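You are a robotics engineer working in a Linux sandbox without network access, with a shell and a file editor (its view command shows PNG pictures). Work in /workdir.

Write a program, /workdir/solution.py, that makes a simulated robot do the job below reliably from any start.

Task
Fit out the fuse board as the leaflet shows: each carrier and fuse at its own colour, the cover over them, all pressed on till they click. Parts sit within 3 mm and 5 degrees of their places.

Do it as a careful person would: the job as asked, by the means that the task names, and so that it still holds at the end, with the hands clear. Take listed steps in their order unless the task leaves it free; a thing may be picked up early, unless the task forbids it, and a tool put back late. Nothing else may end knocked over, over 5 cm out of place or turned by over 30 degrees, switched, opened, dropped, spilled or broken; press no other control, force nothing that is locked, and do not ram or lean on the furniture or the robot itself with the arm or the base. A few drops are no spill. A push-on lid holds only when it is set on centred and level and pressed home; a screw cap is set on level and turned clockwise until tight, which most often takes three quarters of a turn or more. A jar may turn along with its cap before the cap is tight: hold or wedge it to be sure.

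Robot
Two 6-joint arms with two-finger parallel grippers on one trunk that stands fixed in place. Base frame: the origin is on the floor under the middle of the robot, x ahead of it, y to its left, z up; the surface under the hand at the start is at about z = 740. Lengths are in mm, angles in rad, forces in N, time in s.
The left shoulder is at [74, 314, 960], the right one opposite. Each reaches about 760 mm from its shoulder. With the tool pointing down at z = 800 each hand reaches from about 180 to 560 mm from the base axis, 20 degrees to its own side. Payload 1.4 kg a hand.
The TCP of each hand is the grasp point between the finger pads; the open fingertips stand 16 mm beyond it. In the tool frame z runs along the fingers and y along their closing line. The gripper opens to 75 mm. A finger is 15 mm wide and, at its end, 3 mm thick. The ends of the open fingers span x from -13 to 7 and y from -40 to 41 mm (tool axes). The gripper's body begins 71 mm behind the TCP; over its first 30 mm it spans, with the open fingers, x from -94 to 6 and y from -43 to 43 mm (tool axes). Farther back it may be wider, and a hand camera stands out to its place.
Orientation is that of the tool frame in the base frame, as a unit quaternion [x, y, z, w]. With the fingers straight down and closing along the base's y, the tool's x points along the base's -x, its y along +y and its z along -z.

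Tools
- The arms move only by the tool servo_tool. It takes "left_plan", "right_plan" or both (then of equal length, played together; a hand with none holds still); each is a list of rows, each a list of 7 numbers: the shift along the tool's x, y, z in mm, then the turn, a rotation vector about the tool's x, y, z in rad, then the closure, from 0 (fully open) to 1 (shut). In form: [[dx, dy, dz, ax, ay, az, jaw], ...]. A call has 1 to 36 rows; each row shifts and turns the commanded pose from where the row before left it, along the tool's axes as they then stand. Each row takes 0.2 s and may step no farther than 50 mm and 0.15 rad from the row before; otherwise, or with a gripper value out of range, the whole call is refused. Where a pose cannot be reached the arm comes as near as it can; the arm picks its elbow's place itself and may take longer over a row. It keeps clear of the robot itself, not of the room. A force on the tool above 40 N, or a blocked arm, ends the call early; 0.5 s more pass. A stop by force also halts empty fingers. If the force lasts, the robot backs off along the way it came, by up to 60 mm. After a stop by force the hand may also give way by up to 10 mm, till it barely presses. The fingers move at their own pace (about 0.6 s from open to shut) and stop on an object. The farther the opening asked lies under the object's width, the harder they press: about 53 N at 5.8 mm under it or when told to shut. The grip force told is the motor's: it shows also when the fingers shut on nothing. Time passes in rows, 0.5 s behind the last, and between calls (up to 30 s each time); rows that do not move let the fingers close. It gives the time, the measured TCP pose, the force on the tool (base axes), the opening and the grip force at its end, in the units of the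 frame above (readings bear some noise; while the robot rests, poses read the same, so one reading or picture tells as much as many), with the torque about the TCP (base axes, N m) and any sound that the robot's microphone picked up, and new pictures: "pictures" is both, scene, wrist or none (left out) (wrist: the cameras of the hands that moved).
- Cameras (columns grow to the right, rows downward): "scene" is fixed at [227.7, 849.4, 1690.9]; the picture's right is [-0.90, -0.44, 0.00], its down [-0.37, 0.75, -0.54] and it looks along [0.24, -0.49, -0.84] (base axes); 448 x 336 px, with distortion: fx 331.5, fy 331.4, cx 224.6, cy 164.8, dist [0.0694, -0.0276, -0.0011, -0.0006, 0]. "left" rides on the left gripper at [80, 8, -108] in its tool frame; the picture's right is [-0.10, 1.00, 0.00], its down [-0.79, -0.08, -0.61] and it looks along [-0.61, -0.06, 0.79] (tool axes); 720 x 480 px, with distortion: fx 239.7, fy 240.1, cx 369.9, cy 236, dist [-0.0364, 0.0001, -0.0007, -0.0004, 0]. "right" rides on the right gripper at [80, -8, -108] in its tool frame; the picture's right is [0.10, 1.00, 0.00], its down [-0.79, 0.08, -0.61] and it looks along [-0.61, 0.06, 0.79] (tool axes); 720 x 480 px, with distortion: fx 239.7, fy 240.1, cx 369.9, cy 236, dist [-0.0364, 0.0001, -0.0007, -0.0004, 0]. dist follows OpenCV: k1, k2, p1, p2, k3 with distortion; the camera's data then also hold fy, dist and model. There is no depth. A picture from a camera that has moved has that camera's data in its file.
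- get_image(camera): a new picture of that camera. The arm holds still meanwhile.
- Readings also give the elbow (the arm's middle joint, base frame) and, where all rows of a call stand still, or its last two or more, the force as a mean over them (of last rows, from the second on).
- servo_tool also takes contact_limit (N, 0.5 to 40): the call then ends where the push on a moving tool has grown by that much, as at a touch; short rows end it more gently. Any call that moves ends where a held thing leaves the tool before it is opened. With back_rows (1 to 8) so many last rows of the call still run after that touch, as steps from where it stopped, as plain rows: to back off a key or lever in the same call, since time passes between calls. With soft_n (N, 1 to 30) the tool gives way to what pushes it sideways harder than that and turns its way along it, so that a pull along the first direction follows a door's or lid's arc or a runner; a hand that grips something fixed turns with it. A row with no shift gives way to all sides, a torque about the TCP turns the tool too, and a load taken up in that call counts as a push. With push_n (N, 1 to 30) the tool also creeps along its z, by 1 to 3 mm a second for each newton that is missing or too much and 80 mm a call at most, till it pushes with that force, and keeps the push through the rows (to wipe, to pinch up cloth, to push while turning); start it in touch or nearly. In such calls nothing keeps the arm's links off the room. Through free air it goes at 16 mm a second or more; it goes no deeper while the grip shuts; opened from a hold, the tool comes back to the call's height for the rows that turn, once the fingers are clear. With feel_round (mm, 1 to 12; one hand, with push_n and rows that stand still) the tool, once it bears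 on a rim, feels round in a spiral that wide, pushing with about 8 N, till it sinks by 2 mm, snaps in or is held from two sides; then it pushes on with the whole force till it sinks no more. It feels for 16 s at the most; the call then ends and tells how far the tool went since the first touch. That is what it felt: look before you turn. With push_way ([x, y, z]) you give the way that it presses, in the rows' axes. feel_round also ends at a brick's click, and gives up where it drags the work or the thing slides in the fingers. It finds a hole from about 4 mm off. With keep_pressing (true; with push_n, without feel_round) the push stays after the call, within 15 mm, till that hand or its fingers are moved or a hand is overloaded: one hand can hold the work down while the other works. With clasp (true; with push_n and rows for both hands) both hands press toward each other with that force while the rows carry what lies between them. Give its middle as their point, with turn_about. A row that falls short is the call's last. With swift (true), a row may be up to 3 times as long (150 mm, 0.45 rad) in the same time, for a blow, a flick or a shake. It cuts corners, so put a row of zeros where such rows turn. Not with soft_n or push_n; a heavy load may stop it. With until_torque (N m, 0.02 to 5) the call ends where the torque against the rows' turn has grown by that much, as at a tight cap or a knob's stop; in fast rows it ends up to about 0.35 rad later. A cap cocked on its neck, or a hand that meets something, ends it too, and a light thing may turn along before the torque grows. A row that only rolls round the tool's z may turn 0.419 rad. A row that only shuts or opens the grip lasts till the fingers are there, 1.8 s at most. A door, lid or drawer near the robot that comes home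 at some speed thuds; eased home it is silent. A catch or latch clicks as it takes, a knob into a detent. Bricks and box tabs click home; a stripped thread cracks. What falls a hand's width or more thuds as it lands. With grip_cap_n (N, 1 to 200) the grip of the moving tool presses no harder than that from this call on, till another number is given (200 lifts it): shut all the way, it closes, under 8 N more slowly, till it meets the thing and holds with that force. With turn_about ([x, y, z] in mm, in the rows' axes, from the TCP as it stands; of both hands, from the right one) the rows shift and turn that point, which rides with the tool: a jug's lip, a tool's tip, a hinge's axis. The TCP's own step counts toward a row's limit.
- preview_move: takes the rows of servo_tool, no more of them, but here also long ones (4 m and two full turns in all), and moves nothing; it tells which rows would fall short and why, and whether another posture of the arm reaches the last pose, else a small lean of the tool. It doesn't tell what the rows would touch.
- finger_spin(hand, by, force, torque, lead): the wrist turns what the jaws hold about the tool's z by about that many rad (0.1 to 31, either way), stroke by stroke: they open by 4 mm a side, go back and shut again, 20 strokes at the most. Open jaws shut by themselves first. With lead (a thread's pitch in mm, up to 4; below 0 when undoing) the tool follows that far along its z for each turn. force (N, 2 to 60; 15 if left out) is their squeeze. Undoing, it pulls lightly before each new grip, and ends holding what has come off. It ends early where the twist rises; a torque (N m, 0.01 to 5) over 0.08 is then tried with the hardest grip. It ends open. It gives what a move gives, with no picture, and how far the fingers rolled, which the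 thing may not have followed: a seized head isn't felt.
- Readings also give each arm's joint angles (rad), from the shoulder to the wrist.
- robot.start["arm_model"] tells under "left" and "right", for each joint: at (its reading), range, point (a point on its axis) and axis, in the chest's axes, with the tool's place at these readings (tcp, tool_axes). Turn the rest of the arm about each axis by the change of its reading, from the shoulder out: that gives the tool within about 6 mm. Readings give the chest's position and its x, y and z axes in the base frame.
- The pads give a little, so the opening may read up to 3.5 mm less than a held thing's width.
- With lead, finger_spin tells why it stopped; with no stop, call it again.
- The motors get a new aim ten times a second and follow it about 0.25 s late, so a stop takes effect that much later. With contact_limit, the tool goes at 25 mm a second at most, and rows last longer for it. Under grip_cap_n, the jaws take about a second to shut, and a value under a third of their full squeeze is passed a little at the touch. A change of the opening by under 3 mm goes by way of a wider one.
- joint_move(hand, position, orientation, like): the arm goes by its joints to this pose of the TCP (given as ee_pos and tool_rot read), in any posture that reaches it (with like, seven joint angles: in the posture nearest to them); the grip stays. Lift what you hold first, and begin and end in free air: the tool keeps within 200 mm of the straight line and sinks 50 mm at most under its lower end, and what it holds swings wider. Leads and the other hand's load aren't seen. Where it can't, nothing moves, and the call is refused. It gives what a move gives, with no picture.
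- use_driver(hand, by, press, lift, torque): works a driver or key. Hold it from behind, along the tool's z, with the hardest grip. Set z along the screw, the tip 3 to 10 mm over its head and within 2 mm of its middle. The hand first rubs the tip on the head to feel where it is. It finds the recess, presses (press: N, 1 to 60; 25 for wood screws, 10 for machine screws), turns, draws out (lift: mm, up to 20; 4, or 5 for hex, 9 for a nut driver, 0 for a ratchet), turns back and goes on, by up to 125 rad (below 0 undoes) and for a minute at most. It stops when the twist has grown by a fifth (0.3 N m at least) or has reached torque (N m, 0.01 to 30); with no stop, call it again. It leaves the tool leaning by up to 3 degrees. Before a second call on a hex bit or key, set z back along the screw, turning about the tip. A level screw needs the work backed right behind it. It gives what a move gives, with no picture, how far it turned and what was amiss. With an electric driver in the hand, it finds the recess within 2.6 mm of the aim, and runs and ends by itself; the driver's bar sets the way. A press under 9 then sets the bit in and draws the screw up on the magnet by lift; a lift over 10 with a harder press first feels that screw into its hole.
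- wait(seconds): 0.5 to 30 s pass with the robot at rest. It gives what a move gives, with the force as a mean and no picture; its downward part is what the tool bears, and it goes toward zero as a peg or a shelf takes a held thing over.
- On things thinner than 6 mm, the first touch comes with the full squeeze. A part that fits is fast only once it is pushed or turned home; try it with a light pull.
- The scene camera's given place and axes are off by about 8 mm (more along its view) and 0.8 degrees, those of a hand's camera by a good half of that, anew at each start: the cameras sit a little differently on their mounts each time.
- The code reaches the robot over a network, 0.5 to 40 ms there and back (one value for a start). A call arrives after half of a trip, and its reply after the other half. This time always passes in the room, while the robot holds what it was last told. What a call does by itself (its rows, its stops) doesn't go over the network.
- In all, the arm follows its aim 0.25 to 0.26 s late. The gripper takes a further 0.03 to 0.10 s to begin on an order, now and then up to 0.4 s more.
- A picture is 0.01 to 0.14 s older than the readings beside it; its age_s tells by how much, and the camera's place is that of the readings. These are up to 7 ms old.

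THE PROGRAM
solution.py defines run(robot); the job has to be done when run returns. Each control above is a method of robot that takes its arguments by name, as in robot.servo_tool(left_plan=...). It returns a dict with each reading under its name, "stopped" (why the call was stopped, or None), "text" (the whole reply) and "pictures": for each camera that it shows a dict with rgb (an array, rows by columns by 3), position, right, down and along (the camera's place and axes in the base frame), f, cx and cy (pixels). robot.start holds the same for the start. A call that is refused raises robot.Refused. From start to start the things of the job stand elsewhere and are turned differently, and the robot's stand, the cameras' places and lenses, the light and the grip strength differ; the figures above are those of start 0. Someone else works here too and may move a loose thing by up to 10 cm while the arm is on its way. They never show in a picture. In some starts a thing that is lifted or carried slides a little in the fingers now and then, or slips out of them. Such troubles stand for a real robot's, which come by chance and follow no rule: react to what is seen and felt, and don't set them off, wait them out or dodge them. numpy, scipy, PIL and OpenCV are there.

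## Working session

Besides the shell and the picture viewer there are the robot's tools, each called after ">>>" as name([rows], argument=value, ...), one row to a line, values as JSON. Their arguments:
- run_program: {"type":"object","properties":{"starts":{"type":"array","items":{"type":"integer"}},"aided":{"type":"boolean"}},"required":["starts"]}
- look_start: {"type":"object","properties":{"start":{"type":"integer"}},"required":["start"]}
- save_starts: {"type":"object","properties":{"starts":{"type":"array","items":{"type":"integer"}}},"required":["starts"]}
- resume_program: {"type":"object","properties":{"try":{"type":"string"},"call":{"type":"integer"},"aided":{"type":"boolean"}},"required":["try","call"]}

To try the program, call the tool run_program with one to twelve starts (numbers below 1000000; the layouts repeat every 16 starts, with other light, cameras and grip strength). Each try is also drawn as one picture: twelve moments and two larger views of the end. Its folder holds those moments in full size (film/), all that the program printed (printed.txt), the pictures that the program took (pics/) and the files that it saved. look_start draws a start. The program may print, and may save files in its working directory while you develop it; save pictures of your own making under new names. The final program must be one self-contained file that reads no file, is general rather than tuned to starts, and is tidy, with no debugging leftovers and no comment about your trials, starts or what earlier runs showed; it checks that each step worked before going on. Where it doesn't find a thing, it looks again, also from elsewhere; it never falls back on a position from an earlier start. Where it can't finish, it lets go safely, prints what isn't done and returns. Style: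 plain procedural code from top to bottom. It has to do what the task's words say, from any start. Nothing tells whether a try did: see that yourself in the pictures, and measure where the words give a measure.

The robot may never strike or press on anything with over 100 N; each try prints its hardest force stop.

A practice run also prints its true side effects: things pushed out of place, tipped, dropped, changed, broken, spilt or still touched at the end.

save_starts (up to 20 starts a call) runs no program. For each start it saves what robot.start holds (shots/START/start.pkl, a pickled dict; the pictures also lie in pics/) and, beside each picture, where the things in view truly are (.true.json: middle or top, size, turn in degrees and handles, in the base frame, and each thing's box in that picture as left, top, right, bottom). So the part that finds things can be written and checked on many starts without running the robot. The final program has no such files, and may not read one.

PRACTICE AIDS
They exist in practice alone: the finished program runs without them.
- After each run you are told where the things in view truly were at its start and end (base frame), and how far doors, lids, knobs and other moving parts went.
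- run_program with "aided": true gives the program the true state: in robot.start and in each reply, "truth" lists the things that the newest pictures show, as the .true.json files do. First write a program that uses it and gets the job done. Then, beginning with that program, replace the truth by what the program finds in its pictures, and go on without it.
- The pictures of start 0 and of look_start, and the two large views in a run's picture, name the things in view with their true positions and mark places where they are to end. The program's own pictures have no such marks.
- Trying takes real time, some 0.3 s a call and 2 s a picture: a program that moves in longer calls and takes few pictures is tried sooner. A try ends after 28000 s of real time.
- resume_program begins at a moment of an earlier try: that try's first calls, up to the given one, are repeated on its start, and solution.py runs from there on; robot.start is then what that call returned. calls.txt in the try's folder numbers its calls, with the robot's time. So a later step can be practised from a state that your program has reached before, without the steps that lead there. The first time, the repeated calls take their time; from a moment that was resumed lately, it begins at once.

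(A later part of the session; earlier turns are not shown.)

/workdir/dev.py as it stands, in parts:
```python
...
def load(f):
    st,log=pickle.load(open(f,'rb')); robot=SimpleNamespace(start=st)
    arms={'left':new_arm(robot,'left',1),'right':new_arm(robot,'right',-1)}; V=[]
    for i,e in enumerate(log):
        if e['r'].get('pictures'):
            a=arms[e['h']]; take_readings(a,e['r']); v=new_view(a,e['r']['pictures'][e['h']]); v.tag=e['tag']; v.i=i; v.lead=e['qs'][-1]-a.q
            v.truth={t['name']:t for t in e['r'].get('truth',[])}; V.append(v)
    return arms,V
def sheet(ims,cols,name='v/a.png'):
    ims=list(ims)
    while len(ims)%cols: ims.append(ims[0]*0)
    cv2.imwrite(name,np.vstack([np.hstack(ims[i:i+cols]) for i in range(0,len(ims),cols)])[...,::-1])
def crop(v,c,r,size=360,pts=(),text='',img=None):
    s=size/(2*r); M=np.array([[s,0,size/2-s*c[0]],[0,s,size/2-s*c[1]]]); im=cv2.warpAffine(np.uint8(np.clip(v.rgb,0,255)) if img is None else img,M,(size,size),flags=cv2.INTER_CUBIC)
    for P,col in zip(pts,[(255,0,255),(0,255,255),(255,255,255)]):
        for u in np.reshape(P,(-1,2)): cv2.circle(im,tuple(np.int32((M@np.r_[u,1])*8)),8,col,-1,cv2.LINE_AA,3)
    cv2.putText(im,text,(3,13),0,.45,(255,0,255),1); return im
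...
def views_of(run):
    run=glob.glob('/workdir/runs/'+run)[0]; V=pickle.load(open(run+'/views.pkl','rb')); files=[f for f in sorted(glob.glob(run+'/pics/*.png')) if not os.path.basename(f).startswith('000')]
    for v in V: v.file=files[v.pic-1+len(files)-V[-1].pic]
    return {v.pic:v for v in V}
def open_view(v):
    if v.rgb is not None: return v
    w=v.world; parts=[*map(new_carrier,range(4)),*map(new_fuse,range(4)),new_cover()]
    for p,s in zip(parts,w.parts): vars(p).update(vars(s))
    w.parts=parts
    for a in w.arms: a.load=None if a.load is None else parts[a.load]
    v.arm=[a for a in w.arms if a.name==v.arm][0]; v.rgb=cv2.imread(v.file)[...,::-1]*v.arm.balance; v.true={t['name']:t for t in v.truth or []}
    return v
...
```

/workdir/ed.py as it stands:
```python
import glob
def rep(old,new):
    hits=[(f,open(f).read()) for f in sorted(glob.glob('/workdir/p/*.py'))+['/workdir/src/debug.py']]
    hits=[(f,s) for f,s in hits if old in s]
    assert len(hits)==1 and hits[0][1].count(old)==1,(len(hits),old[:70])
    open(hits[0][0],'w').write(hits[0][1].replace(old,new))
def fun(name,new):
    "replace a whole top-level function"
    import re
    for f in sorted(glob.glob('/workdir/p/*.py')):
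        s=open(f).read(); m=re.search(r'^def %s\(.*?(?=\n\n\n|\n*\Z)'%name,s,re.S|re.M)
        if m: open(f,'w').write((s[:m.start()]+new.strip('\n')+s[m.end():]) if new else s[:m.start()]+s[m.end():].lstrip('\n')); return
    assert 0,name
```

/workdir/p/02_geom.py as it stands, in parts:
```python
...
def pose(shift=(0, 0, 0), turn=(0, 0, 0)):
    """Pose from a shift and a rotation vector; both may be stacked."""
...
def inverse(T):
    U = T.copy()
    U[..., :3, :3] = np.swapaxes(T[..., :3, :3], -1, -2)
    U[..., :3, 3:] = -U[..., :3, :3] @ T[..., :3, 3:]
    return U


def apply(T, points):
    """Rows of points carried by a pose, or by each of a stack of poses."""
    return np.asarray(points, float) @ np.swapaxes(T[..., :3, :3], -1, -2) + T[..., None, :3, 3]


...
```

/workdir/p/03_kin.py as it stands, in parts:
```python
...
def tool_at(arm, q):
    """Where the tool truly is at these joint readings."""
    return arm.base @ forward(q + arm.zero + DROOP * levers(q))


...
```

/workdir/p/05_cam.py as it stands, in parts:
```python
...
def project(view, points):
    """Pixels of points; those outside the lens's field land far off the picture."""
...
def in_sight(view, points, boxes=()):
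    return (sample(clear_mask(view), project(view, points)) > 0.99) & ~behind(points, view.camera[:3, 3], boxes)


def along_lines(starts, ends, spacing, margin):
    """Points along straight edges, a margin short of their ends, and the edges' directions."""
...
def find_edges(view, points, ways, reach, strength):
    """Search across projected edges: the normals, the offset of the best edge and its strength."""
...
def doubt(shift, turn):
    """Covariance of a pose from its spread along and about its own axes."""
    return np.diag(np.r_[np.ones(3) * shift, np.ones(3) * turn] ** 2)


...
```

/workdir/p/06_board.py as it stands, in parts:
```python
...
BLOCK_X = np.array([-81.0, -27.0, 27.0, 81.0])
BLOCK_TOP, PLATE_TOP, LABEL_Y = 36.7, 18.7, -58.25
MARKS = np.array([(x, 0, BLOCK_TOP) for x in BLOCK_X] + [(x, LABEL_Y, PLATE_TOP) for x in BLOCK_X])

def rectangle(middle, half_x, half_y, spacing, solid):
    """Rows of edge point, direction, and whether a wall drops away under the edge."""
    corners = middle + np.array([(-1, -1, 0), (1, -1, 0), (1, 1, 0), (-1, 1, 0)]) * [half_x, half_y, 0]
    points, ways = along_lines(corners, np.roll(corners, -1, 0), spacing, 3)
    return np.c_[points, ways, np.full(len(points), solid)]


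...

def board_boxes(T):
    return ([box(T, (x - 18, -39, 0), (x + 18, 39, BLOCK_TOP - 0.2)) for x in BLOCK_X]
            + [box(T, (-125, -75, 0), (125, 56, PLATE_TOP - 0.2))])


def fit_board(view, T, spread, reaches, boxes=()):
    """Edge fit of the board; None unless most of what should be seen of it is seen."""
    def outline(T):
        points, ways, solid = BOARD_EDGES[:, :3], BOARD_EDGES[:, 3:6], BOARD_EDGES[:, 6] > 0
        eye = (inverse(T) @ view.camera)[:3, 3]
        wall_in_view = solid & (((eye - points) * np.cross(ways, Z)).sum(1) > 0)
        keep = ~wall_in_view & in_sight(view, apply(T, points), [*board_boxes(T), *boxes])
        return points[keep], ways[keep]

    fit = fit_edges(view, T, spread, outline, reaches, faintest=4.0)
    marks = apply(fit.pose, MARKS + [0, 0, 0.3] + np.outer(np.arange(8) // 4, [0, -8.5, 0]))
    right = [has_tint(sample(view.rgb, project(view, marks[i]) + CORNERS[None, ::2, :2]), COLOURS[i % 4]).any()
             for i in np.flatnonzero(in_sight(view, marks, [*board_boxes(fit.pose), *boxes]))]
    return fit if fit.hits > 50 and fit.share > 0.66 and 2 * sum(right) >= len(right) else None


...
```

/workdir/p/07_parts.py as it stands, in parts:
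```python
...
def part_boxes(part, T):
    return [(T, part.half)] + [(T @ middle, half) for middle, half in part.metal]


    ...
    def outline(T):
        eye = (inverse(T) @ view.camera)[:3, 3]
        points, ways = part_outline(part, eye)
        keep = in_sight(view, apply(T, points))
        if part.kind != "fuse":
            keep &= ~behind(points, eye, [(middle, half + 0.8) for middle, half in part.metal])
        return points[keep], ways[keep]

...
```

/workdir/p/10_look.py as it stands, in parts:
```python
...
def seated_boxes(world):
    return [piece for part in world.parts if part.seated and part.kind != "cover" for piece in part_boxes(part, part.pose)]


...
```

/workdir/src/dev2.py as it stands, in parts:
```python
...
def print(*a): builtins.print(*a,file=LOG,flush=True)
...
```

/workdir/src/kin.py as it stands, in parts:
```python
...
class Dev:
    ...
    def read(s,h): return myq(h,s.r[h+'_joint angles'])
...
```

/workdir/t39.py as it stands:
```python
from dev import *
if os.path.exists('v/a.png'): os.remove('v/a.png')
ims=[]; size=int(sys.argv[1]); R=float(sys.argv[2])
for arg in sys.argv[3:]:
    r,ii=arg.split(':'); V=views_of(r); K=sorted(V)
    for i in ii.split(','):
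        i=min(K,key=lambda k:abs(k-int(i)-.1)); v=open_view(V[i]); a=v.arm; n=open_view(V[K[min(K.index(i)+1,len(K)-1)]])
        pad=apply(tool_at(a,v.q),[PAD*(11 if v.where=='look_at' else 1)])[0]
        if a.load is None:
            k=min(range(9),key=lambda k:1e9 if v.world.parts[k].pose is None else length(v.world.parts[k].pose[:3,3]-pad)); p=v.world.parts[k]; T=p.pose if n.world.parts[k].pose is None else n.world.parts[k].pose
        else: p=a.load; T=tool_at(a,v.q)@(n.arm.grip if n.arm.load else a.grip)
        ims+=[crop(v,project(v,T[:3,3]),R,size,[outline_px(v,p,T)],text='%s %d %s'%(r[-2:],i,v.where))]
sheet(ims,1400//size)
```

```bash
cd /workdir; cat > show.sh <<'E'
#!/bin/bash
for d in "$@"; do echo "--- $d"; grep -v "nudge\|shut\|checkpoint\|>>.*snap$\|resync\|at grasp\|touched at" runs/$d/dev.txt | awk '/off seat|track/{p=$0;next} /seated$/{print p;next} /!!/{print p} {print}' | sed 's/pad \[[^]]*\]//; s/board [0-9]* \(0\...\).*/b\1/; s/F \[.*, \([-0-9.]*\)\] gap/F \1 gap/; s/\[None, None\]//; s/corrected.*//; s/ -\?0\. -\?0\. -\?0\. *\]/]/; s/seat roll 0//' | tr -s ' ' | cut -c1-${W:-140}; done
E
W=200 bash show.sh 036_start{0,2,6,7}
```

```text
--- 036_start0
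40/19 == green carrier [424.7 481.9 29. ] tilt 0 score [0.67] left lean 6 width 26 x 0 cost 0.5 
51/23 grip share 0.77 change [-0.8 -0.1 0. -0. -0. 0. ]
57/27 SLIDE [0. 0.] 0.68 0.68
59/28 SLIDE [0. 0.] 0.69 0.69
62/30 SLIDE [0. 0.] 0.68 0.68
65/31 SLIDE [0. 0.] 0.67 0.67
65/31 landed [-0.2 -0.2 -6.9] 
66/31 push F 14.0 gap 25.5 
67/31 press F 25.3 gap 25.5 snap 
70/33 SLIDE [0. 0.] 0.67 0.67
70/33 off seat [ 0.3 0.2 0.6 -1.5 0.5 -0.2] true [0.4 0.6 0.3] yaw 0 tilt 2 b0.82
78/35 == yellow carrier [352. 655.7 21. ] tilt 0 score [0.81] left lean 0 width 26 x 0 cost 0.6 
82/37 track 0.12 [ 0.2 -0.3 -0. 0. -0. 0.4]
82/37 !! yellow carrier it is no longer where it was 
107/47 == yellow carrier [354.9 654.7 21. ] tilt 0 score [0.76] left lean 0 width 26 x 0 cost 0.6 
110/48 track 0.41 [ 0. 0.9 0. 0. -0. 0.5]
110/48 !! yellow carrier it is no longer where it was 
136/59 == yellow carrier [354.7 654.4 21. ] tilt 0 score [0.73] left lean 0 width 26 x 0 cost 0.6 
138/60 track 0.40 [ 0. 0.8 -0. -0. -0. -0.2]
138/60 !! yellow carrier it is no longer where it was 
138/60 end real 369 cpu 40
--- 036_start2
38/17 == green carrier [584.3 449. 29. ] tilt 0 score [0.71] left lean 24 width 26 x 0 cost 0.7 
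50/20 grip share 0.97 change [-0.7 -0.2 0. -0. -0. 0.1]
67/26 landed [-0.9 0.1 -7.1] 
68/26 push F 14.0 gap 25.4 snap 
69/27 off seat [-0.4 0. 1.3 0.3 1.1 -0.1] true [-1.1 0.9 0.3] yaw 0 tilt 1 b0.98
77/29 == yellow carrier [456.7 457.9 21. ] tilt 0 score [0.86] left lean 18 width 26 x 0 cost 0.6 
79/30 track 0.00 [0. 0. 0.]
79/30 !! yellow carrier it is no longer where it was 
104/40 == yellow carrier [425.8 377.6 13. ] tilt 90 score [0.78] left lean 48 width 68 x 0 cost 3.6 
115/43 grip share 0.88 change [ 0.1 -0. -0.6 -0. 0. -0. ]
117/44 SLIDE [0. 0.] 0.49 0.49
120/45 SLIDE [0. 0.] 0.27 0.27
111/42 track 0.67 [ 0.1 -0. -0.4 0. 0.2 0. ]
120/45 !! yellow carrier it has shifted between the fingers 
148/54 == yellow carrier [460.2 357.9 13. ] tilt 90 score [0.78] left lean 48 width 68 x 0 cost 3.5 
161/58 grip share 0.82 change [ 0.1 -0. -0.9 -0. -0. 0. ]
163/59 SLIDE [0. 0.] 0.58 0.58
166/60 SLIDE [0. 0.] 0.31 0.31
154/57 track 0.71 [-0.3 -0. -0.2 0. -0. -0. ]
166/60 !! yellow carrier it has shifted between the fingers 
166/60 end real 449 cpu 53
--- 036_start6
56/26 == green carrier [382.8 405. 29. ] tilt 0 score [0.75] left lean 24 width 26 x 0 cost 0.8 
68/29 grip share 0.88 change [ 0.7 -0.4 0. -0. 0. 0.1]
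71/30 >> servo_tool stopped in row 12 (left hand): the held thing left the tool; the commanded pose is now the measured one 
63/28 track 0.82 [ 1.8 -1.3 -0. 0. 0. 0.4]
71/30 !! green carrier the arm was stopped on its way ['stopped in row 12 (left hand): the held thing left the tool; the commanded pose is now the measured one', None]
63/28 track 0.82 [ 1.8 -1.3 -0. 0. 0. 0.4]
91/38 !! green carrier it is not to be seen 
63/28 track 0.82 [ 1.8 -1.3 -0. 0. 0. 0.4]
111/45 !! green carrier it is not to be seen 
111/45 end real 303 cpu 38
--- 036_start7
39/18 == green carrier [583.7 449.1 29. ] tilt 0 score [0.82] left lean 24 width 26 x 0 cost 0.8 
55/23 grip share 0.90 change [-0.6 -0.1 0. -0. -0. 0. ]
74/30 landed [-0.5 -0.5 -7.1] 
75/30 push F 16.6 gap 25.3 
76/30 press F 26.0 gap 25.3 snap 
78/31 off seat [-0.3 -0.3 0.4 0.6 0.3 -0.1] true [-0.1 -0.9 0.3] yaw 0 tilt 1 b0.97
86/33 == yellow carrier [581.9 672.7 21. ] tilt 0 score [0.7] left lean 48 width 26 x 0 cost 1.9 
104/38 track 0.00 [-0. 0. 0. 0. 0. 0.]
104/38 !! yellow carrier it is no longer where it was 
129/48 == yellow carrier [575.7 641. 13. ] tilt 90 score [0.7] left lean -48 width 68 x 0 cost 5.7 [440. 470. 21.]
141/52 track 0.09 [-0.6 0. -0.2 0. -0.3 -0. ]
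141/52 !! yellow carrier it is no longer where it was 
165/61 == yellow carrier [577.6 643.4 13. ] tilt 90 score [0.71] left lean -42 width 68 x 0 cost 5.5 [440. 470. 21.]
169/63 track 0.03 [-1.2 -0. -0. 0. -0.1 -0. ]
169/63 !! yellow carrier it is no longer where it was 
169/63 end real 409 cpu 49
```

```bash
cd /workdir && python3 t39.py 280 75 036_start0:36,37,48,23,28 036_start7:34,36,38,51,52 036_start2:30,43,44,45; sed -n '/^86/,/^104/p' runs/036_start7/dev.txt | tr -s ' ' | cut -c1-130; grep track runs/036_start0/dev.txt | sed -n 4,5p; grep track runs/036_start7/dev.txt | tail -6
```

```text
86/33 == yellow carrier [581.9 672.7 21. ] tilt 0 score [0.7] left lean 48 width 26 x 0 cost 1.9 seat roll 0
88/34 track 0.76 [-1.3 -2.7 -0. -0. 0. -0.8]
90/34 nudge [ 0. 0. 17. 0. 0. 0.] [-0.7 -6.8 14.3 -1.3 -0.1 0.2] [ 0. 0. 16.5 0. 0. 0. ]
91/34 nudge [ 0. 7. 0. 4.2 -3.6 0. ] [ 0.1 37.5 -2.1 23. -3.5 1.7] [ 0. 37. 0. 15.9 -18.1 0. ]
92/34 nudge [ 0. -18.7 -24.2 0. 0. 0. ] [ -1.2 -53.3 -14.5 -16.8 -2. -2. ] [ 0. -38.1 -17.8 0. 0. 0. ]
93/34 nudge [ 0. 21.2 17.3 0. -2.5 0. ] [-1.8 23.1 16.2 -0.6 -5.3 0.1] [ 0. 35.5 17.9 0. -18.2 0. ]
95/36 track 0.68 [-2.2 1.4 0. 0. -0. -0.1]
96/36 nudge [ 0. 0. -9.2 -8.4 10.8 -4.6] [ -0.8 -14.3 63.9 -57.9 6.8 -7. ] [ 0. 0. -19.4 -25.2 19.2 -14.2]
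97/36 nudge [ 0. -20.8 0. 5.9 0. -3. ] [ 1.5 -17.2 -11.7 17. 0. 0. ] [ 0. -36.7 0. 14.2 0. -13. ]
98/36 nudge [ 0. 0. 0. -5. 6.7 0. ] [ 0. 29.2 -80.1 25.5 9.2 -0.1] [ 0. 0. 0. -23.8 20.7 0. ]
99/36 nudge [ 0. 0. 25.9 0. 0. 0. ] [ -0.6 -24.8 2.7 -12.6 -0.4 -0.7] [ 0. 0. 18.5 0. 0. 0. ]
100/36 nudge [ 0. 21.7 26.1 15.7 0. 13.3] [-1.4 52. 26.4 25.8 0. 7.9] [ 0. 34.7 20.1 13.3 0. 15.6]
101/36 nudge [ 0. -23.3 -15.5 0. -7.7 0. ] [ -0.2 -96.7 69.5 -49.3 -10.9 2. ] [ 0. -38.2 -20.8 0. -16.7 0. ]
102/36 nudge [ 0. 32.9 0. -2.8 0. -9.8] [ -1. 19.8 32. -26.6 -2. -11.9] [ 0. 33. 0. -25.6 0. -14.5]
104/38 track 0.00 [-0. 0. 0. 0. 0. 0.]
80/36    track 0.62 [ 5.9  0.3 -0.  -0.  -0.   0.2]
82/37    track 0.12 [ 0.2 -0.3 -0.   0.  -0.   0.4]
95/36    track 0.68 [-2.2  1.4  0.   0.  -0.  -0.1]
104/38    track 0.00 [-0.  0.  0.  0.  0.  0.]
132/50    track 0.58 [ 1.5  0.  -4.8 -0.   0.7  0. ]
141/52    track 0.09 [-0.6  0.  -0.2  0.  -0.3 -0. ]
167/62    track 0.51 [-0.9 -0.  -0.6  0.  -0.4 -0. ]
169/63    track 0.03 [-1.2 -0.  -0.   0.  -0.1 -0. ]
```

View /workdir/v/a.png

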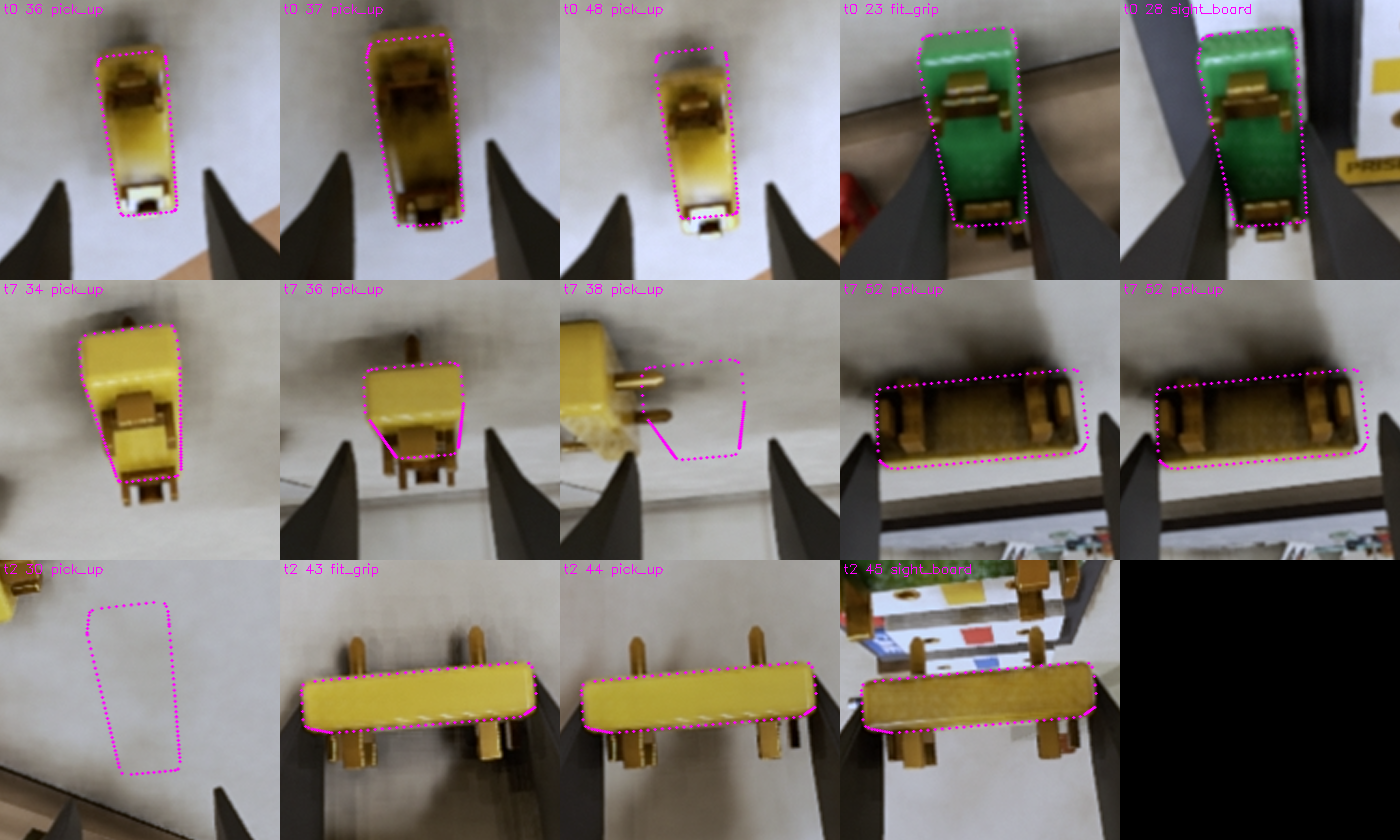

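```bash
cd /workdir && W=150 bash show.sh 036_start{1,4,12,14} | grep -v "SLIDE .0. 0.\]\|grip share 0.[6-9]\| push .*[0-9] $\|track 0.[5-9]"; python3 -c "
from dev import *
V=views_of('036_start7')
for i in (34,36,52): print(V[i].q)"
```

```text
--- 036_start1
38/17 == green carrier [476.3 576.4 29. ] tilt 0 score [0.71] left lean 12 width 26 x 0 cost 0.6 
52/21 SLIDE [6.5 1.8] -0.02 0.75
61/25 landed [ 2.1 -0.3 5. ] 
75/30 landed [ 0.3 -0.6 1.4] 
84/34 landed [-1.1 1.2 -7.9] 
86/34 press F 25.5 gap 24.5 snap 
88/35 off seat [ 0.2 -0.3 -0.4 -0.8 1.2 -0.3] true [ 0. -0. 0.3] yaw 0 tilt 1 b0.85
96/37 == yellow carrier [630.2 568.4 21. ] tilt 0 score [0.78] left lean 36 width 26 x 0 cost 3.5 [-0.2 -0. -0. ] 
133/51 landed [-0.7 0.4 -1.2] 
142/55 landed [ 0.4 0.5 -7.5] 
144/55 press F 25.1 gap 25.3 
153/57 push F 18.1 gap 25.1 snap 
154/58 off seat [ 1.3 -0. 0.5 -0.7 0.8 -0. ] true [0.8 0.1 0.3] yaw 0 tilt 1 b0.87
162/60 == red carrier [557.2 439.8 21. ] tilt 0 score [0.78] left lean 18 width 26 x 0 cost 0.7 
188/70 landed [-0.6 -0.2 -7.6] 
189/70 push F 17.2 gap 25.3 snap 
190/71 off seat [ 0.2 -0.3 0.7 -1. 0.5 -0.2] true [ 0.3 -0.3 0.3] yaw 0 tilt 1 b0.86
198/73 == blue carrier [462.8 634.6 29. ] tilt 0 score [0.69] left lean 24 width 26 x 0 cost 0.8 
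205/76 grip share 1.00 change [-0.9 -0.3 0. -0. -0. 0.1]
206/76 >> servo_tool stopped in row 12 (left hand): the held thing left the tool; the commanded pose is now the measured one 
207/77 !! blue carrier it slipped out of the fingers 
232/87 == blue carrier [465. 632.2 29. ] tilt 0 score [0.65] left lean 24 width 26 x 0 cost 0.8 
258/94 SLIDE [ 4.2 -1.8] 0.27 0.76
258/94 !! blue carrier the board is no longer where it was 
287/104 == blue carrier [474.3 394.7 21. ] tilt 0 score [0.72] left lean 18 width 26 x 0 cost 0.8 
289/105 track 0.02 [ 0. -5.4 0. 0. -0. -1.1]
289/105 !! blue carrier it is no longer where it was 
289/105 end real 786 cpu 58
--- 036_start4
41/20 == green carrier [592.7 362.3 29. ] tilt 0 score [0.73] left lean 18 width 26 x 0 cost 0.6 
63/28 landed [-0.1 -0.4 -5.1] 
65/28 press F 24.5 gap 25.3 snap 
67/29 off seat [ 0.6 0.2 0.1 -1.4 0.6 -0.1] true [-0.7 0.6 0.3] yaw 0 tilt 1 b0.83
75/31 == yellow carrier [391.5 488.3 21. ] tilt 0 score [0.8] left lean 6 width 26 x 0 cost 0.5 
98/41 landed [-0.9 0.3 -6.8] 
100/41 press F 25.4 gap 25.2 snap 
103/43 off seat [-0.3 -0.4 1.2 -1.4 0.4 -0.1] true [ 0.4 -0.3 0.3] yaw 0 tilt 0 b0.89
111/45 == red carrier [431.3 301. 21. ] tilt 0 score [0.78] left lean 12 width 26 x 0 cost 0.7 
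124/50 SLIDE [ 2.8 -3.6] 0.17 0.44
132/53 landed [ 1.9 -1.3 4.9] 
146/59 landed [-0.8 0.5 -7.5] 
147/59 push F 16.1 gap 24.9 snap 
148/60 off seat [-0.2 -0.9 0.9 -0.3 1.1 -0.1] true [-0.4 -0.3 0.3] yaw 0 tilt 0 b0.87
157/63 == blue carrier [607. 420.5 29. ] tilt 0 score [0.74] left lean 42 width 26 x 0 cost 2.1 
175/70 off seat [-5. -5.3 28.8 -0.8 0.8 -0.1] true [-7.2 -4.5 29.3] yaw 0 tilt 1 b0.82
178/72 !! blue carrier the board is no longer where it was 
207/82 == blue carrier [436.1 368.8 21. ] tilt 0 score [0.71] left lean -24 width 26 x 0 cost 1.5 
212/84 track 0.40 [-0.2 -0.3 -0. -0. 0. -0.5]
212/84 !! blue carrier it is no longer where it was 
236/93 == blue carrier [436. 366.5 21. ] tilt 0 score [0.61] left lean -24 width 26 x 0 cost 1.5 
274/103 landed [ 0.3 -0. -9.1] 
276/103 press F 25.8 gap 25.1 
280/106 off seat [ 0.3 -0.1 1.2 -1. 1.2 -0.1] true [0.3 0.3 1.3] yaw 0 tilt 2 b0.92
289/109 !! blue carrier it slipped out of the fingers 
289/109 end real 783 cpu 65
--- 036_start12
40/19 == green carrier [460.8 396.8 29. ] tilt 0 score [0.72] left lean 18 width 26 x 0 cost 0.6 
70/29 landed [-1.1 -0.1 -6.6] 
71/29 push F 14.7 gap 25.2 snap 
72/30 off seat [-0.8 -0.1 2. -0.1 1.3 -0.1] true [0.1 0.2 0.3] yaw 0 tilt 1 b0.85
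80/32 == yellow carrier [486.6 616. 21. ] tilt 0 score [0.86] left lean 18 width 26 x 0 cost 0.7 
109/44 landed [ 0.9 -0.1 2.5] 
122/50 landed [ 0.5 -0.5 -7.9] 
124/50 press F 25.2 gap 25.0 snap 
126/51 off seat [ 0.7 -0.5 0. 0. -0.1 0.4] true [0. 0.2 0.3] yaw 0 tilt 0 b0.83
134/53 == red carrier [458. 335.9 29. ] tilt 0 score [0.74] left lean 12 width 26 x 0 cost 0.6 
144/57 grip share 1.00 change [ 0.1 -0.1 -0. -0. -0. 0. ]
158/64 landed [-1.1 -0.1 -6.9] 
160/64 press F 25.7 gap 25.3 snap 
162/65 off seat [-1.1 -0.3 1.6 0.6 0.5 -0.1] true [-0. 0.2 0.3] yaw 0 tilt 1 b0.86
170/67 == blue carrier [464.7 459. 29. ] tilt 0 score [0.68] left lean 12 width 26 x 0 cost 0.6 
183/71 grip share 1.00 change [-0.4 -0.1 0. -0. -0. 0. ]
187/73 !! blue carrier the board is no longer where it was 
215/82 == blue carrier [373.2 228.3 21. ] tilt 0 score [0.7] left lean 12 width 26 x 0 cost 0.6 
228/87 off seat [-1.8 -2.8 37.7 -0. 0.1 -0.2] true [-1.1 -2.8 37.3] yaw -1 tilt 0 b0.85
230/88 !! blue carrier the board is no longer where it was 
258/97 == blue carrier [372.1 230. 21. ] tilt 0 score [0.7] left lean 12 width 26 x 0 cost 0.6 
270/102 off seat [-1.6 -1.1 37.4 -0.1 0.1 -0.1] true [-2.1 -0.8 37.3] yaw 0 tilt 0 b0.88
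272/103 !! blue carrier the board is no longer where it was 
272/103 end real 800 cpu 62
--- 036_start14
42/21 == green carrier [574.8 427.5 29. ] tilt 0 score [0.74] left lean 18 width 26 x 0 cost 0.7 
63/30 landed [-0.3 -0.2 -7.4] 
64/30 push F 15.9 gap 25.1 snap 
65/31 off seat [-0.4 -0.5 1.1 1. 0.3 -0.2] true [ 0.6 -0.7 0.3] yaw 0 tilt 1 b0.87
73/33 == yellow carrier [513.1 626.3 21. ] tilt 0 score [0.84] left lean 30 width 26 x 0 cost 1.0 
99/43 landed [-1.2 -0.5 -7.1] 
101/43 press F 25.6 gap 25.3 snap 
103/44 off seat [-1.3 -0.3 0.8 0.5 0.1 0.6] true [-0.4 -0.3 0.3] yaw 0 tilt 1 b0.88
111/46 == red carrier [579.5 368.2 29. ] tilt 0 score [0.72] left lean 18 width 26 x 0 cost 0.6 
141/55 landed [-1.4 -0.6 -6.9] 
143/55 press F 26.1 gap 25.1 snap 
145/56 off seat [-1.4 -0.5 1.2 0.9 0.4 -0.3] true [ 0.5 -0.5 0.3] yaw 0 tilt 0 b0.88
154/59 == blue carrier [350. 476.8 21. ] tilt 0 score [0.69] left lean 6 width 26 x 0 cost 0.5 
164/63 grip share 0.49 change [-1.1 0. -0. 0. -0. -0. ]
168/65 off seat [-0.8 1.3 37.8 0.4 0.3 0.4] true [ 0.6 0.6 36.3] yaw 1 tilt 1 b0.75
170/66 !! blue carrier the board is no longer where it was 
199/76 == blue carrier [407.1 327.8 21. ] tilt 0 score [0.71] left lean 12 width 26 x 0 cost 0.5 
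213/83 off seat [-1.2 -0.2 20.1 0.3 0.3 -0.2] true [ 0.4 -0.4 18.3] yaw 0 tilt 0 b0.82
216/84 !! blue carrier the board is no longer where it was 
244/93 == blue carrier [404.5 328.2 21. ] tilt 0 score [0.71] left lean 12 width 26 x 0 cost 0.5 
262/102 off seat [ 2.3 -1.3 20.4 0.3 -0. -0.1] true [ 3.3 -1.2 18.3] yaw 0 tilt 1 b0.86
265/103 !! blue carrier the board is no longer where it was 
265/103 end real 770 cpu 70
[0.74 1.34 0.43 0.77 0.58 0.66]
[0.74 1.48 0.32 0.8  0.59 0.67]
[ 0.48  1.43  0.42  0.85 -0.55 -0.77]
```

```bash
cd /workdir && f(){ grep "off seat" runs/$1/dev.txt | awk -F/ -v a=$2 -v b=$3 '$1>=a && $1<=b' | sed 's/board.*//' | tr -s ' '; echo; }; f 036_start1 50 57; f 036_start1 245 258;  f 036_start4 120 128; f 036_start12 90 100; cat > t48.py <<'E'
from dev import *
ims=[]; _fe=fit_edges; last=[]
def fit_edges(view,T,sp,outline,*a,**k):
    f=_fe(view,T,sp,outline,*a,**k); f.pts=project(view,apply(f.pose,outline(f.pose)[0])); last.append(f); return f
for arg in sys.argv[1:]:
    r,i=arg.split(':'); v=open_view(views_of(r)[int(i)]); w=v.world; arm=v.arm
    boxes = seated_boxes(w) + part_boxes(arm.load, tool_at(arm, v.q) @ arm.grip)[arm.load.kind == "cover":]
    f=fit_board(v, w.board, doubt(4, 0.012), (10, 6, 4, 3, 2), [(T, half + 1) for T, half in boxes]); g=last[-1]; print(arg,bool(f),g.hits,'%.2f'%g.share,g.pose[:3,3]-w.board[:3,3])
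    ims.append(crop(v,(370,200),200,460,[g.pts],text=arg))
sheet(ims,3)
E
python3 t48.py 036_start1:94 036_start4:72 036_start12:73 036_start12:88 036_start14:66 036_start14:103
```

```text
54/22 off seat [ 0.4 0.9 39.4 -0.2 0.1 0.1] true [ 5.8 0.5 35.3] yaw 1 tilt 2 
56/23 off seat [-0.5 -0.4 21. -0.1 -0.1 0.1] true [ 5.4 -0.4 16.3] yaw 1 tilt 2 


124/50 off seat [-4.8 1. 35.4 -0.3 -3.7 -0.2] true [-1.5 1.6 31.3] yaw 0 tilt 4 
126/51 off seat [ 1.1 -0.5 19.3 0.1 -0.2 -0.3] true [ 3.6 -0.2 14.3] yaw 0 tilt 1 

97/40 off seat [-3.1 -0.3 38.3 0.2 0.2 0.3] true [-1. 0.2 35.3] yaw 0 tilt 0 
99/41 off seat [-1.2 -1.2 20.4 0. 0.1 -0.6] true [ 1. -0.9 18.3] yaw -1 tilt 0 
Traceback (most recent call last):
  File "/workdir/t48.py", line 8, in <module>
    f=fit_board(v, w.board, doubt(4, 0.012), (10, 6, 4, 3, 2), [(T, half + 1) for T, half in boxes]); g=last[-1]; print(arg,bool(f),g.hits,'%.2f'%g.share,g.pose[:3,3]-w.board[:3,3])
                                                                                                        ~~~~^^^^
IndexError: list index out of range
```

View /workdir/v/a.png

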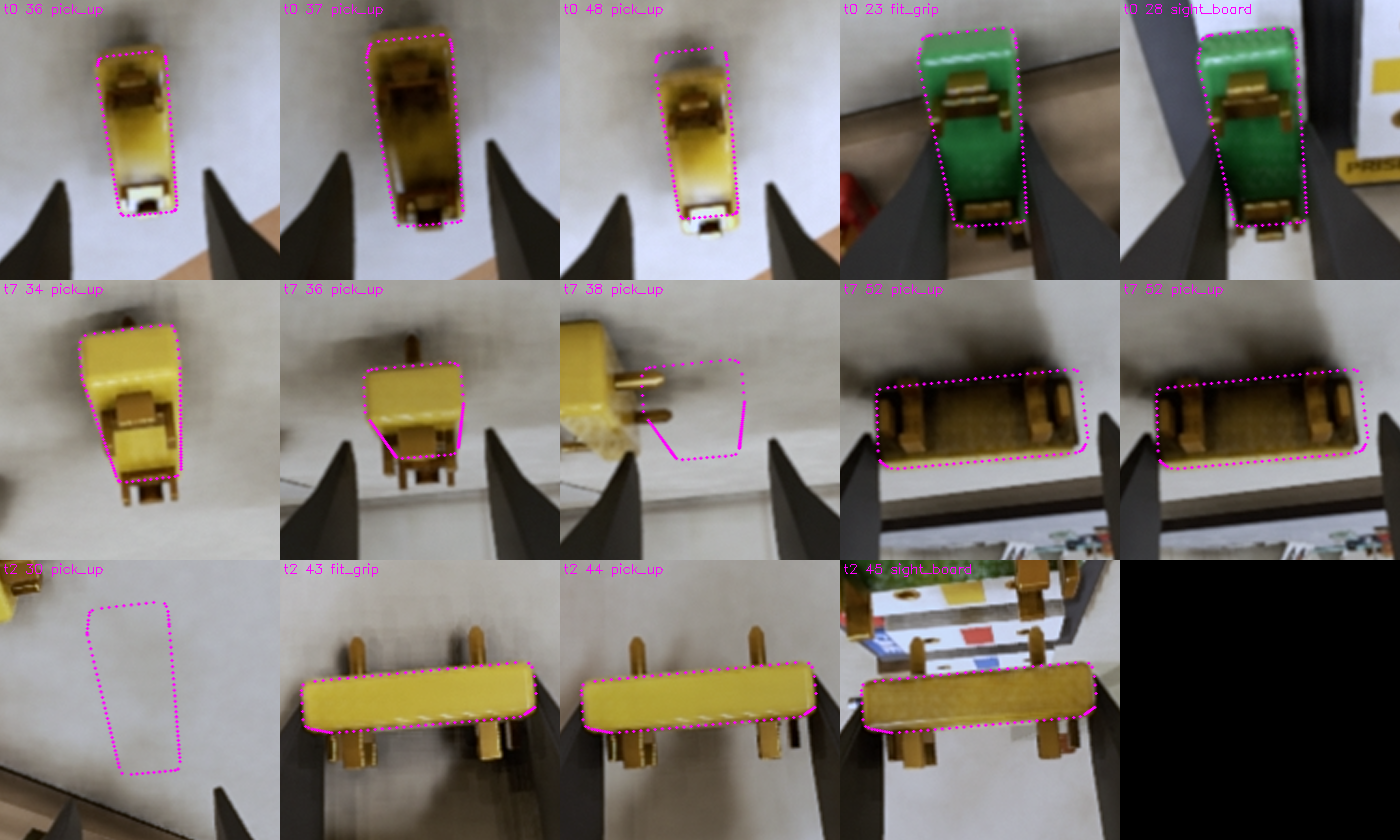

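```bash
cd /workdir && sed -i 's/^for arg in sys.argv/import dev; dev.fit_edges=fit_edges\nfor arg in sys.argv/' t48.py && echo "if os.path.exists('/workdir/v/a.png'): os.remove('/workdir/v/a.png')" >> dev.py && python3 t48.py 036_start1:94 036_start4:72 036_start12:73 036_start12:88 036_start14:66 036_start14:103
```

```text
036_start1:94 True 57 0.83 [-0.   -2.58  0.28]
036_start4:72 False 49 0.82 [ 5.33 -3.59  2.05]
036_start12:73 False 48 0.81 [ 0.01 -0.03 -0.1 ]
036_start12:88 False 43 0.80 [ 1.06  1.97 -0.03]
036_start14:66 False 43 0.78 [-0.34  0.42 -0.35]
036_start14:103 False 40 0.91 [-0.83  2.54 -1.99]
```

View /workdir/v/a.png

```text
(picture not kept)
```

```bash
cd /workdir && cat > t49.py <<'E'
from dev import *
import collections
res=collections.defaultdict(list)
for r in ('036_start1','036_start4','036_start12','036_start14','036_start2','036_start0'):
  for v in views_of(r).values():
    if v.where not in('look_at','sight_board') or v.pic>45: continue
    v=open_view(v); w=v.world; arm=v.arm
    boxes = seated_boxes(w) + (part_boxes(arm.load, tool_at(arm, v.q) @ arm.grip) if arm.load else [])
    f=fit_board(v, w.board, doubt(6, 0.03), (14,10, 6, 4, 3, 2), boxes); 
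    if not f or f.hits<150 or f.share<.85: v.rgb=None; continue
    T=f.pose; eye=(inverse(T)@v.camera)[:3,3]
    sets={'foot':np.vstack([rectangle(np.array([x,0,PLATE_TOP]),17.5,38.5,6,1) for x in BLOCK_X]),'plate':rectangle(np.array([0,-9.5,0.5]),124.5,65.3,10,1)}
    for n,E in sets.items():
        P,Wy=E[:,:3],E[:,3:6]; out=np.cross(Wy,Z); k=(((eye-P)*out).sum(1)>25)&in_sight(v,apply(T,P+out*1.2),board_boxes(T)+boxes)
        if not k.any(): continue
        P,Wy,out=P[k],Wy[k],out[k]; nr,off,pk=find_edges(v,apply(T,P),Wy@T[:3,:3].T,3,any_edge)
        s=((project(v,apply(T,P+out*.1))-project(v,apply(T,P)))*nr).sum(1)*10
        for o,a,b,c,p in zip(out,off,s,pk,P):
            if c>4 and abs(b)>.45: res[n,tuple(np.int32(np.round(o[:2])).tolist())].append(a/b)
    for sx,sy in itertools.product((-1,1),repeat=2):
        P=np.array([(x+sx*17.5,sy*38.5,z) for x in BLOCK_X for z in (23,27,31)]); k=((eye-P)[:,0]*sx*(eye-P)[:,1]*sy<0)&in_sight(v,apply(T,P+[sx,sy,0]),board_boxes(T)+boxes)
        if not k.any(): continue
        P=P[k]; nr,off,pk=find_edges(v,apply(T,P),np.tile(T[:3,2],(len(P),1)),3,any_edge); s=((project(v,apply(T,P+[sx*.1,sy*.1,0]))-project(v,apply(T,P)))*nr).sum(1)*10
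        res['upright',0]+=list((off/s)[(pk>4)&(abs(s)>.6)])
    v.rgb=None
for k in sorted(res,key=str): print(k,len(res[k]),np.percentile(res[k],[15,50,85]))
E
python3 t49.py
```

```text
('foot', (-1, 0)) 1418 [-1.01 -0.68 -0.39]
('foot', (0, -1)) 537 [-1.02 -0.78 -0.65]
('foot', (0, 1)) 564 [-0.73 -0.5  -0.35]
('foot', (1, 0)) 282 [-0.94 -0.55 -0.32]
('plate', (-1, 0)) 66 [-1.23 -0.85 -0.08]
('plate', (0, -1)) 237 [-1.61 -1.21 -0.38]
('plate', (0, 1)) 386 [-1.96 -0.86 -0.54]
('plate', (1, 0)) 6 [-2.11 -1.63 -1.17]
('upright', 0) 1158 [-0.82 -0.61 -0.41]
```

```bash
cd /workdir && cat > e1.py <<'E'
from ed import *
s=open('p/06_board.py').read(); a=s.index('def rectangle'); b=s.index('def board_boxes')
s=s[:a]+'''SQUARE = np.array([(-1, -1, 0), (1, -1, 0), (1, 1, 0), (-1, 1, 0)])


def rectangle(middle, half_x, half_y, spacing, facing=None):
    """Point, direction and both face normals along the rim of a solid's top or bottom face, or of a print."""
    corners = middle + SQUARE * [half_x, half_y, 0]
    return [(point, way, *((Z, -Z) if facing is None else (facing, np.cross(way, Z))))
            for point, way in zip(*along_lines(corners, np.roll(corners, -1, 0), spacing, 3))]


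BOARD_EDGES = np.vstack([rectangle(mark, 17.1, 38.1, 8, Z) for mark in MARKS[:4]]
                        + [rectangle((x, 0, PLATE_TOP), 16.9, 37.9, 8, -Z) for x in BLOCK_X]
                        + [[(corner * [16.9, 37.9, 0] + (x, 0, z), Z, corner * X, corner * Y)
                            for x in BLOCK_X for z in (23, 27, 31) for corner in SQUARE]]
                        + [rectangle(mark, 12.8, 6.8, 8) for mark in MARKS[:4]]
                        + [rectangle(mark, 23.15, 10.65, 8) for mark in MARKS[4:]]
                        + [rectangle((0, -9.5, PLATE_TOP), 124.3, 65, 10, Z), rectangle((0, -9.5, 1.2), 124.3, 65, 20, -Z)])


'''+s[b:]
open('p/06_board.py','w').write(s.replace("BLOCK_X])\n\n\nSQUARE","BLOCK_X])\nSQUARE"))
rep('''        points, ways, solid = BOARD_EDGES[:, :3], BOARD_EDGES[:, 3:6], BOARD_EDGES[:, 6] > 0
        eye = (inverse(T) @ view.camera)[:3, 3]
        wall_in_view = solid & (((eye - points) * np.cross(ways, Z)).sum(1) > 0)
        keep = ~wall_in_view & in_sight(view, apply(T, points), [*board_boxes(T), *boxes])
''','''        points, ways, *normals = BOARD_EDGES.swapaxes(0, 1)
        faces_seen = (((inverse(T) @ view.camera)[:3, 3] - points) * normals).sum(2) > 0
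        just_outside = apply(T, points + sum(normals) * [1.4, 1.4, 0])
        keep = (faces_seen.sum(0) == 1) & in_sight(view, just_outside, [*board_boxes(T), *boxes])
''')
rep("fit.hits > 50 and","fit.hits > 45 and")
E
python3 e1.py; python3 t48.py 036_start1:94 036_start4:72 036_start12:73 036_start12:88 036_start14:66 036_start14:103 035_start8:57 035_start8:13; sed -n '/^274/,$p' runs/036_start4/dev.txt | tr -s ' ' | cut -c1-120; head -5 runs/036_start6/dev.txt; cat > t50.py <<'E'
from dev import *
V=views_of('036_start6'); ims=[]; print([(v.pic,v.call,v.where) for v in V.values()][:26:2])
for i in V:
    v=open_view(V[i])
    if i>29 and 'green fuse carrier' in v.true:
        t=v.true['green fuse carrier']; P=np.array(t['centre'])-[11,0,740]
        if in_sight(v,P[None])[0] and len(ims)<4: ims.append(crop(v,project(v,P),50,340,text=str(i)))
print(t); sheet(ims,4)
E
python3 t50.py
```

```text
036_start1:94 True 111 0.80 [-0.   -2.84  0.75]
036_start4:72 True 103 0.77 [ 5.4  -3.85  1.68]
036_start12:73 True 130 0.90 [ 0.51 -0.1   0.28]
036_start12:88 True 123 0.94 [0.97 1.86 0.32]
036_start14:66 True 121 0.88 [-0.32  0.39 -0.02]
036_start14:103 True 104 0.89 [-0.52  2.57 -1.62]
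035_start8:57 True 131 0.83 [-0.3  -1.51  0.53]
035_start8:13 True 238 0.97 [-0.78  2.06 -1.35]
274/103 off seat [ 0.3 -0. 4.9 -0.8 1.1 -0.1] true [0.3 0.3 4.3] yaw 0 tilt 2 board 161 0.91 [ 0.2 1.2 -2.9]
274/103 landed [ 0.3 -0. -9.1] corrected [-0.1 -0.7 -4.1]
275/103 push pad [580.6 188.2 42.1] F [0.8, -0.3, 16.5] gap 25.1 
276/103 press pad [580.7 190.5 38.8] F [1.0, 1.1, 25.8] gap 25.1 
280/106 off seat [ 0.3 -0.1 1.2 -1. 1.2 -0.1] true [0.3 0.3 1.3] yaw 0 tilt 2 board 158 0.92 [ 0.6 1. -0.2]
282/106 nudge [ 0. 0. -8. 8.9 0. 0. ] [ -0. 11.8 -71. 58.5 7.1 0.3] [ 0. 0. -15.7 16.9 0. 0. ]
283/106 nudge [ 0. 19.5 0. 0. -7.4 -7.5] [ 3.9 9.3 -10.7 7.9 14.9 -2.2] [ 0. 37.4 0. 0. -11.7 -12.8]
284/106 nudge [ -4.9 -0. 29.8 -23. -24.7 0. ] [ -1.4 -18.5 31.6 -22.5 -8.2 2.1] [ -9. 0. 14.2 -8. -13.2 0. ]
285/106 >> servo_tool snap
286/107 grip share 0.69 change [-2. 0.4 -0.1 -0. 0. -0. ]
287/107 push pad [583.5 190.2 59.3] F [-8.0, -0.3, 17.2] gap 19.6 
289/109 !! blue carrier it slipped out of the fingers [None, None]
289/109 end real 783 cpu 65
52/24 #### checkpoint green carrier real 181 cpu 17
56/26 == green carrier [382.8 405.   29. ] tilt 0 score [0.75] left lean 24 width 26 x 0 cost 0.8  seat roll 0
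58/27    track 0.97 [-2.5  2.2  0.  -0.   0.  -1.2]
60/27       nudge [0.  7.5 0.  3.9 8.8 0. ] [ 3.2 -0.1  0.4  5.3  3.4 -0.1] [ 0.  20.5  0.  15.5 14.   0. ]
61/27       nudge [ 0.   7.9 -0.  -2.1 11.4  0. ] [ 1.3  1.7 -0.5 -0.3  5.9  0.1] [  0.   21.9   0.  -15.5  15.5   0. ]
[(1, 4, 'look_around'), (4, 9, 'look_around'), (6, 14, 'look_around'), (8, 18, 'look_around'), (10, 23, 'look_around'), (13, 28, 'look_around'), (15, 33, 'look_around'), (17, 37, 'look_at'), (19, 41, 'look_at'), (21, 46, 'look_at'), (23, 50, 'look_at'), (25, 54, 'look_at'), (27, 58, 'pick_up')]
{'name': 'green fuse carrier', 'centre': [435.0, 380.0, 768.0], 'size': [26.0, 68.0, 41.0], 'yaw': -104.0, 'tilt': 41, 'foot_top_z': [729.0, 806.0]}
```

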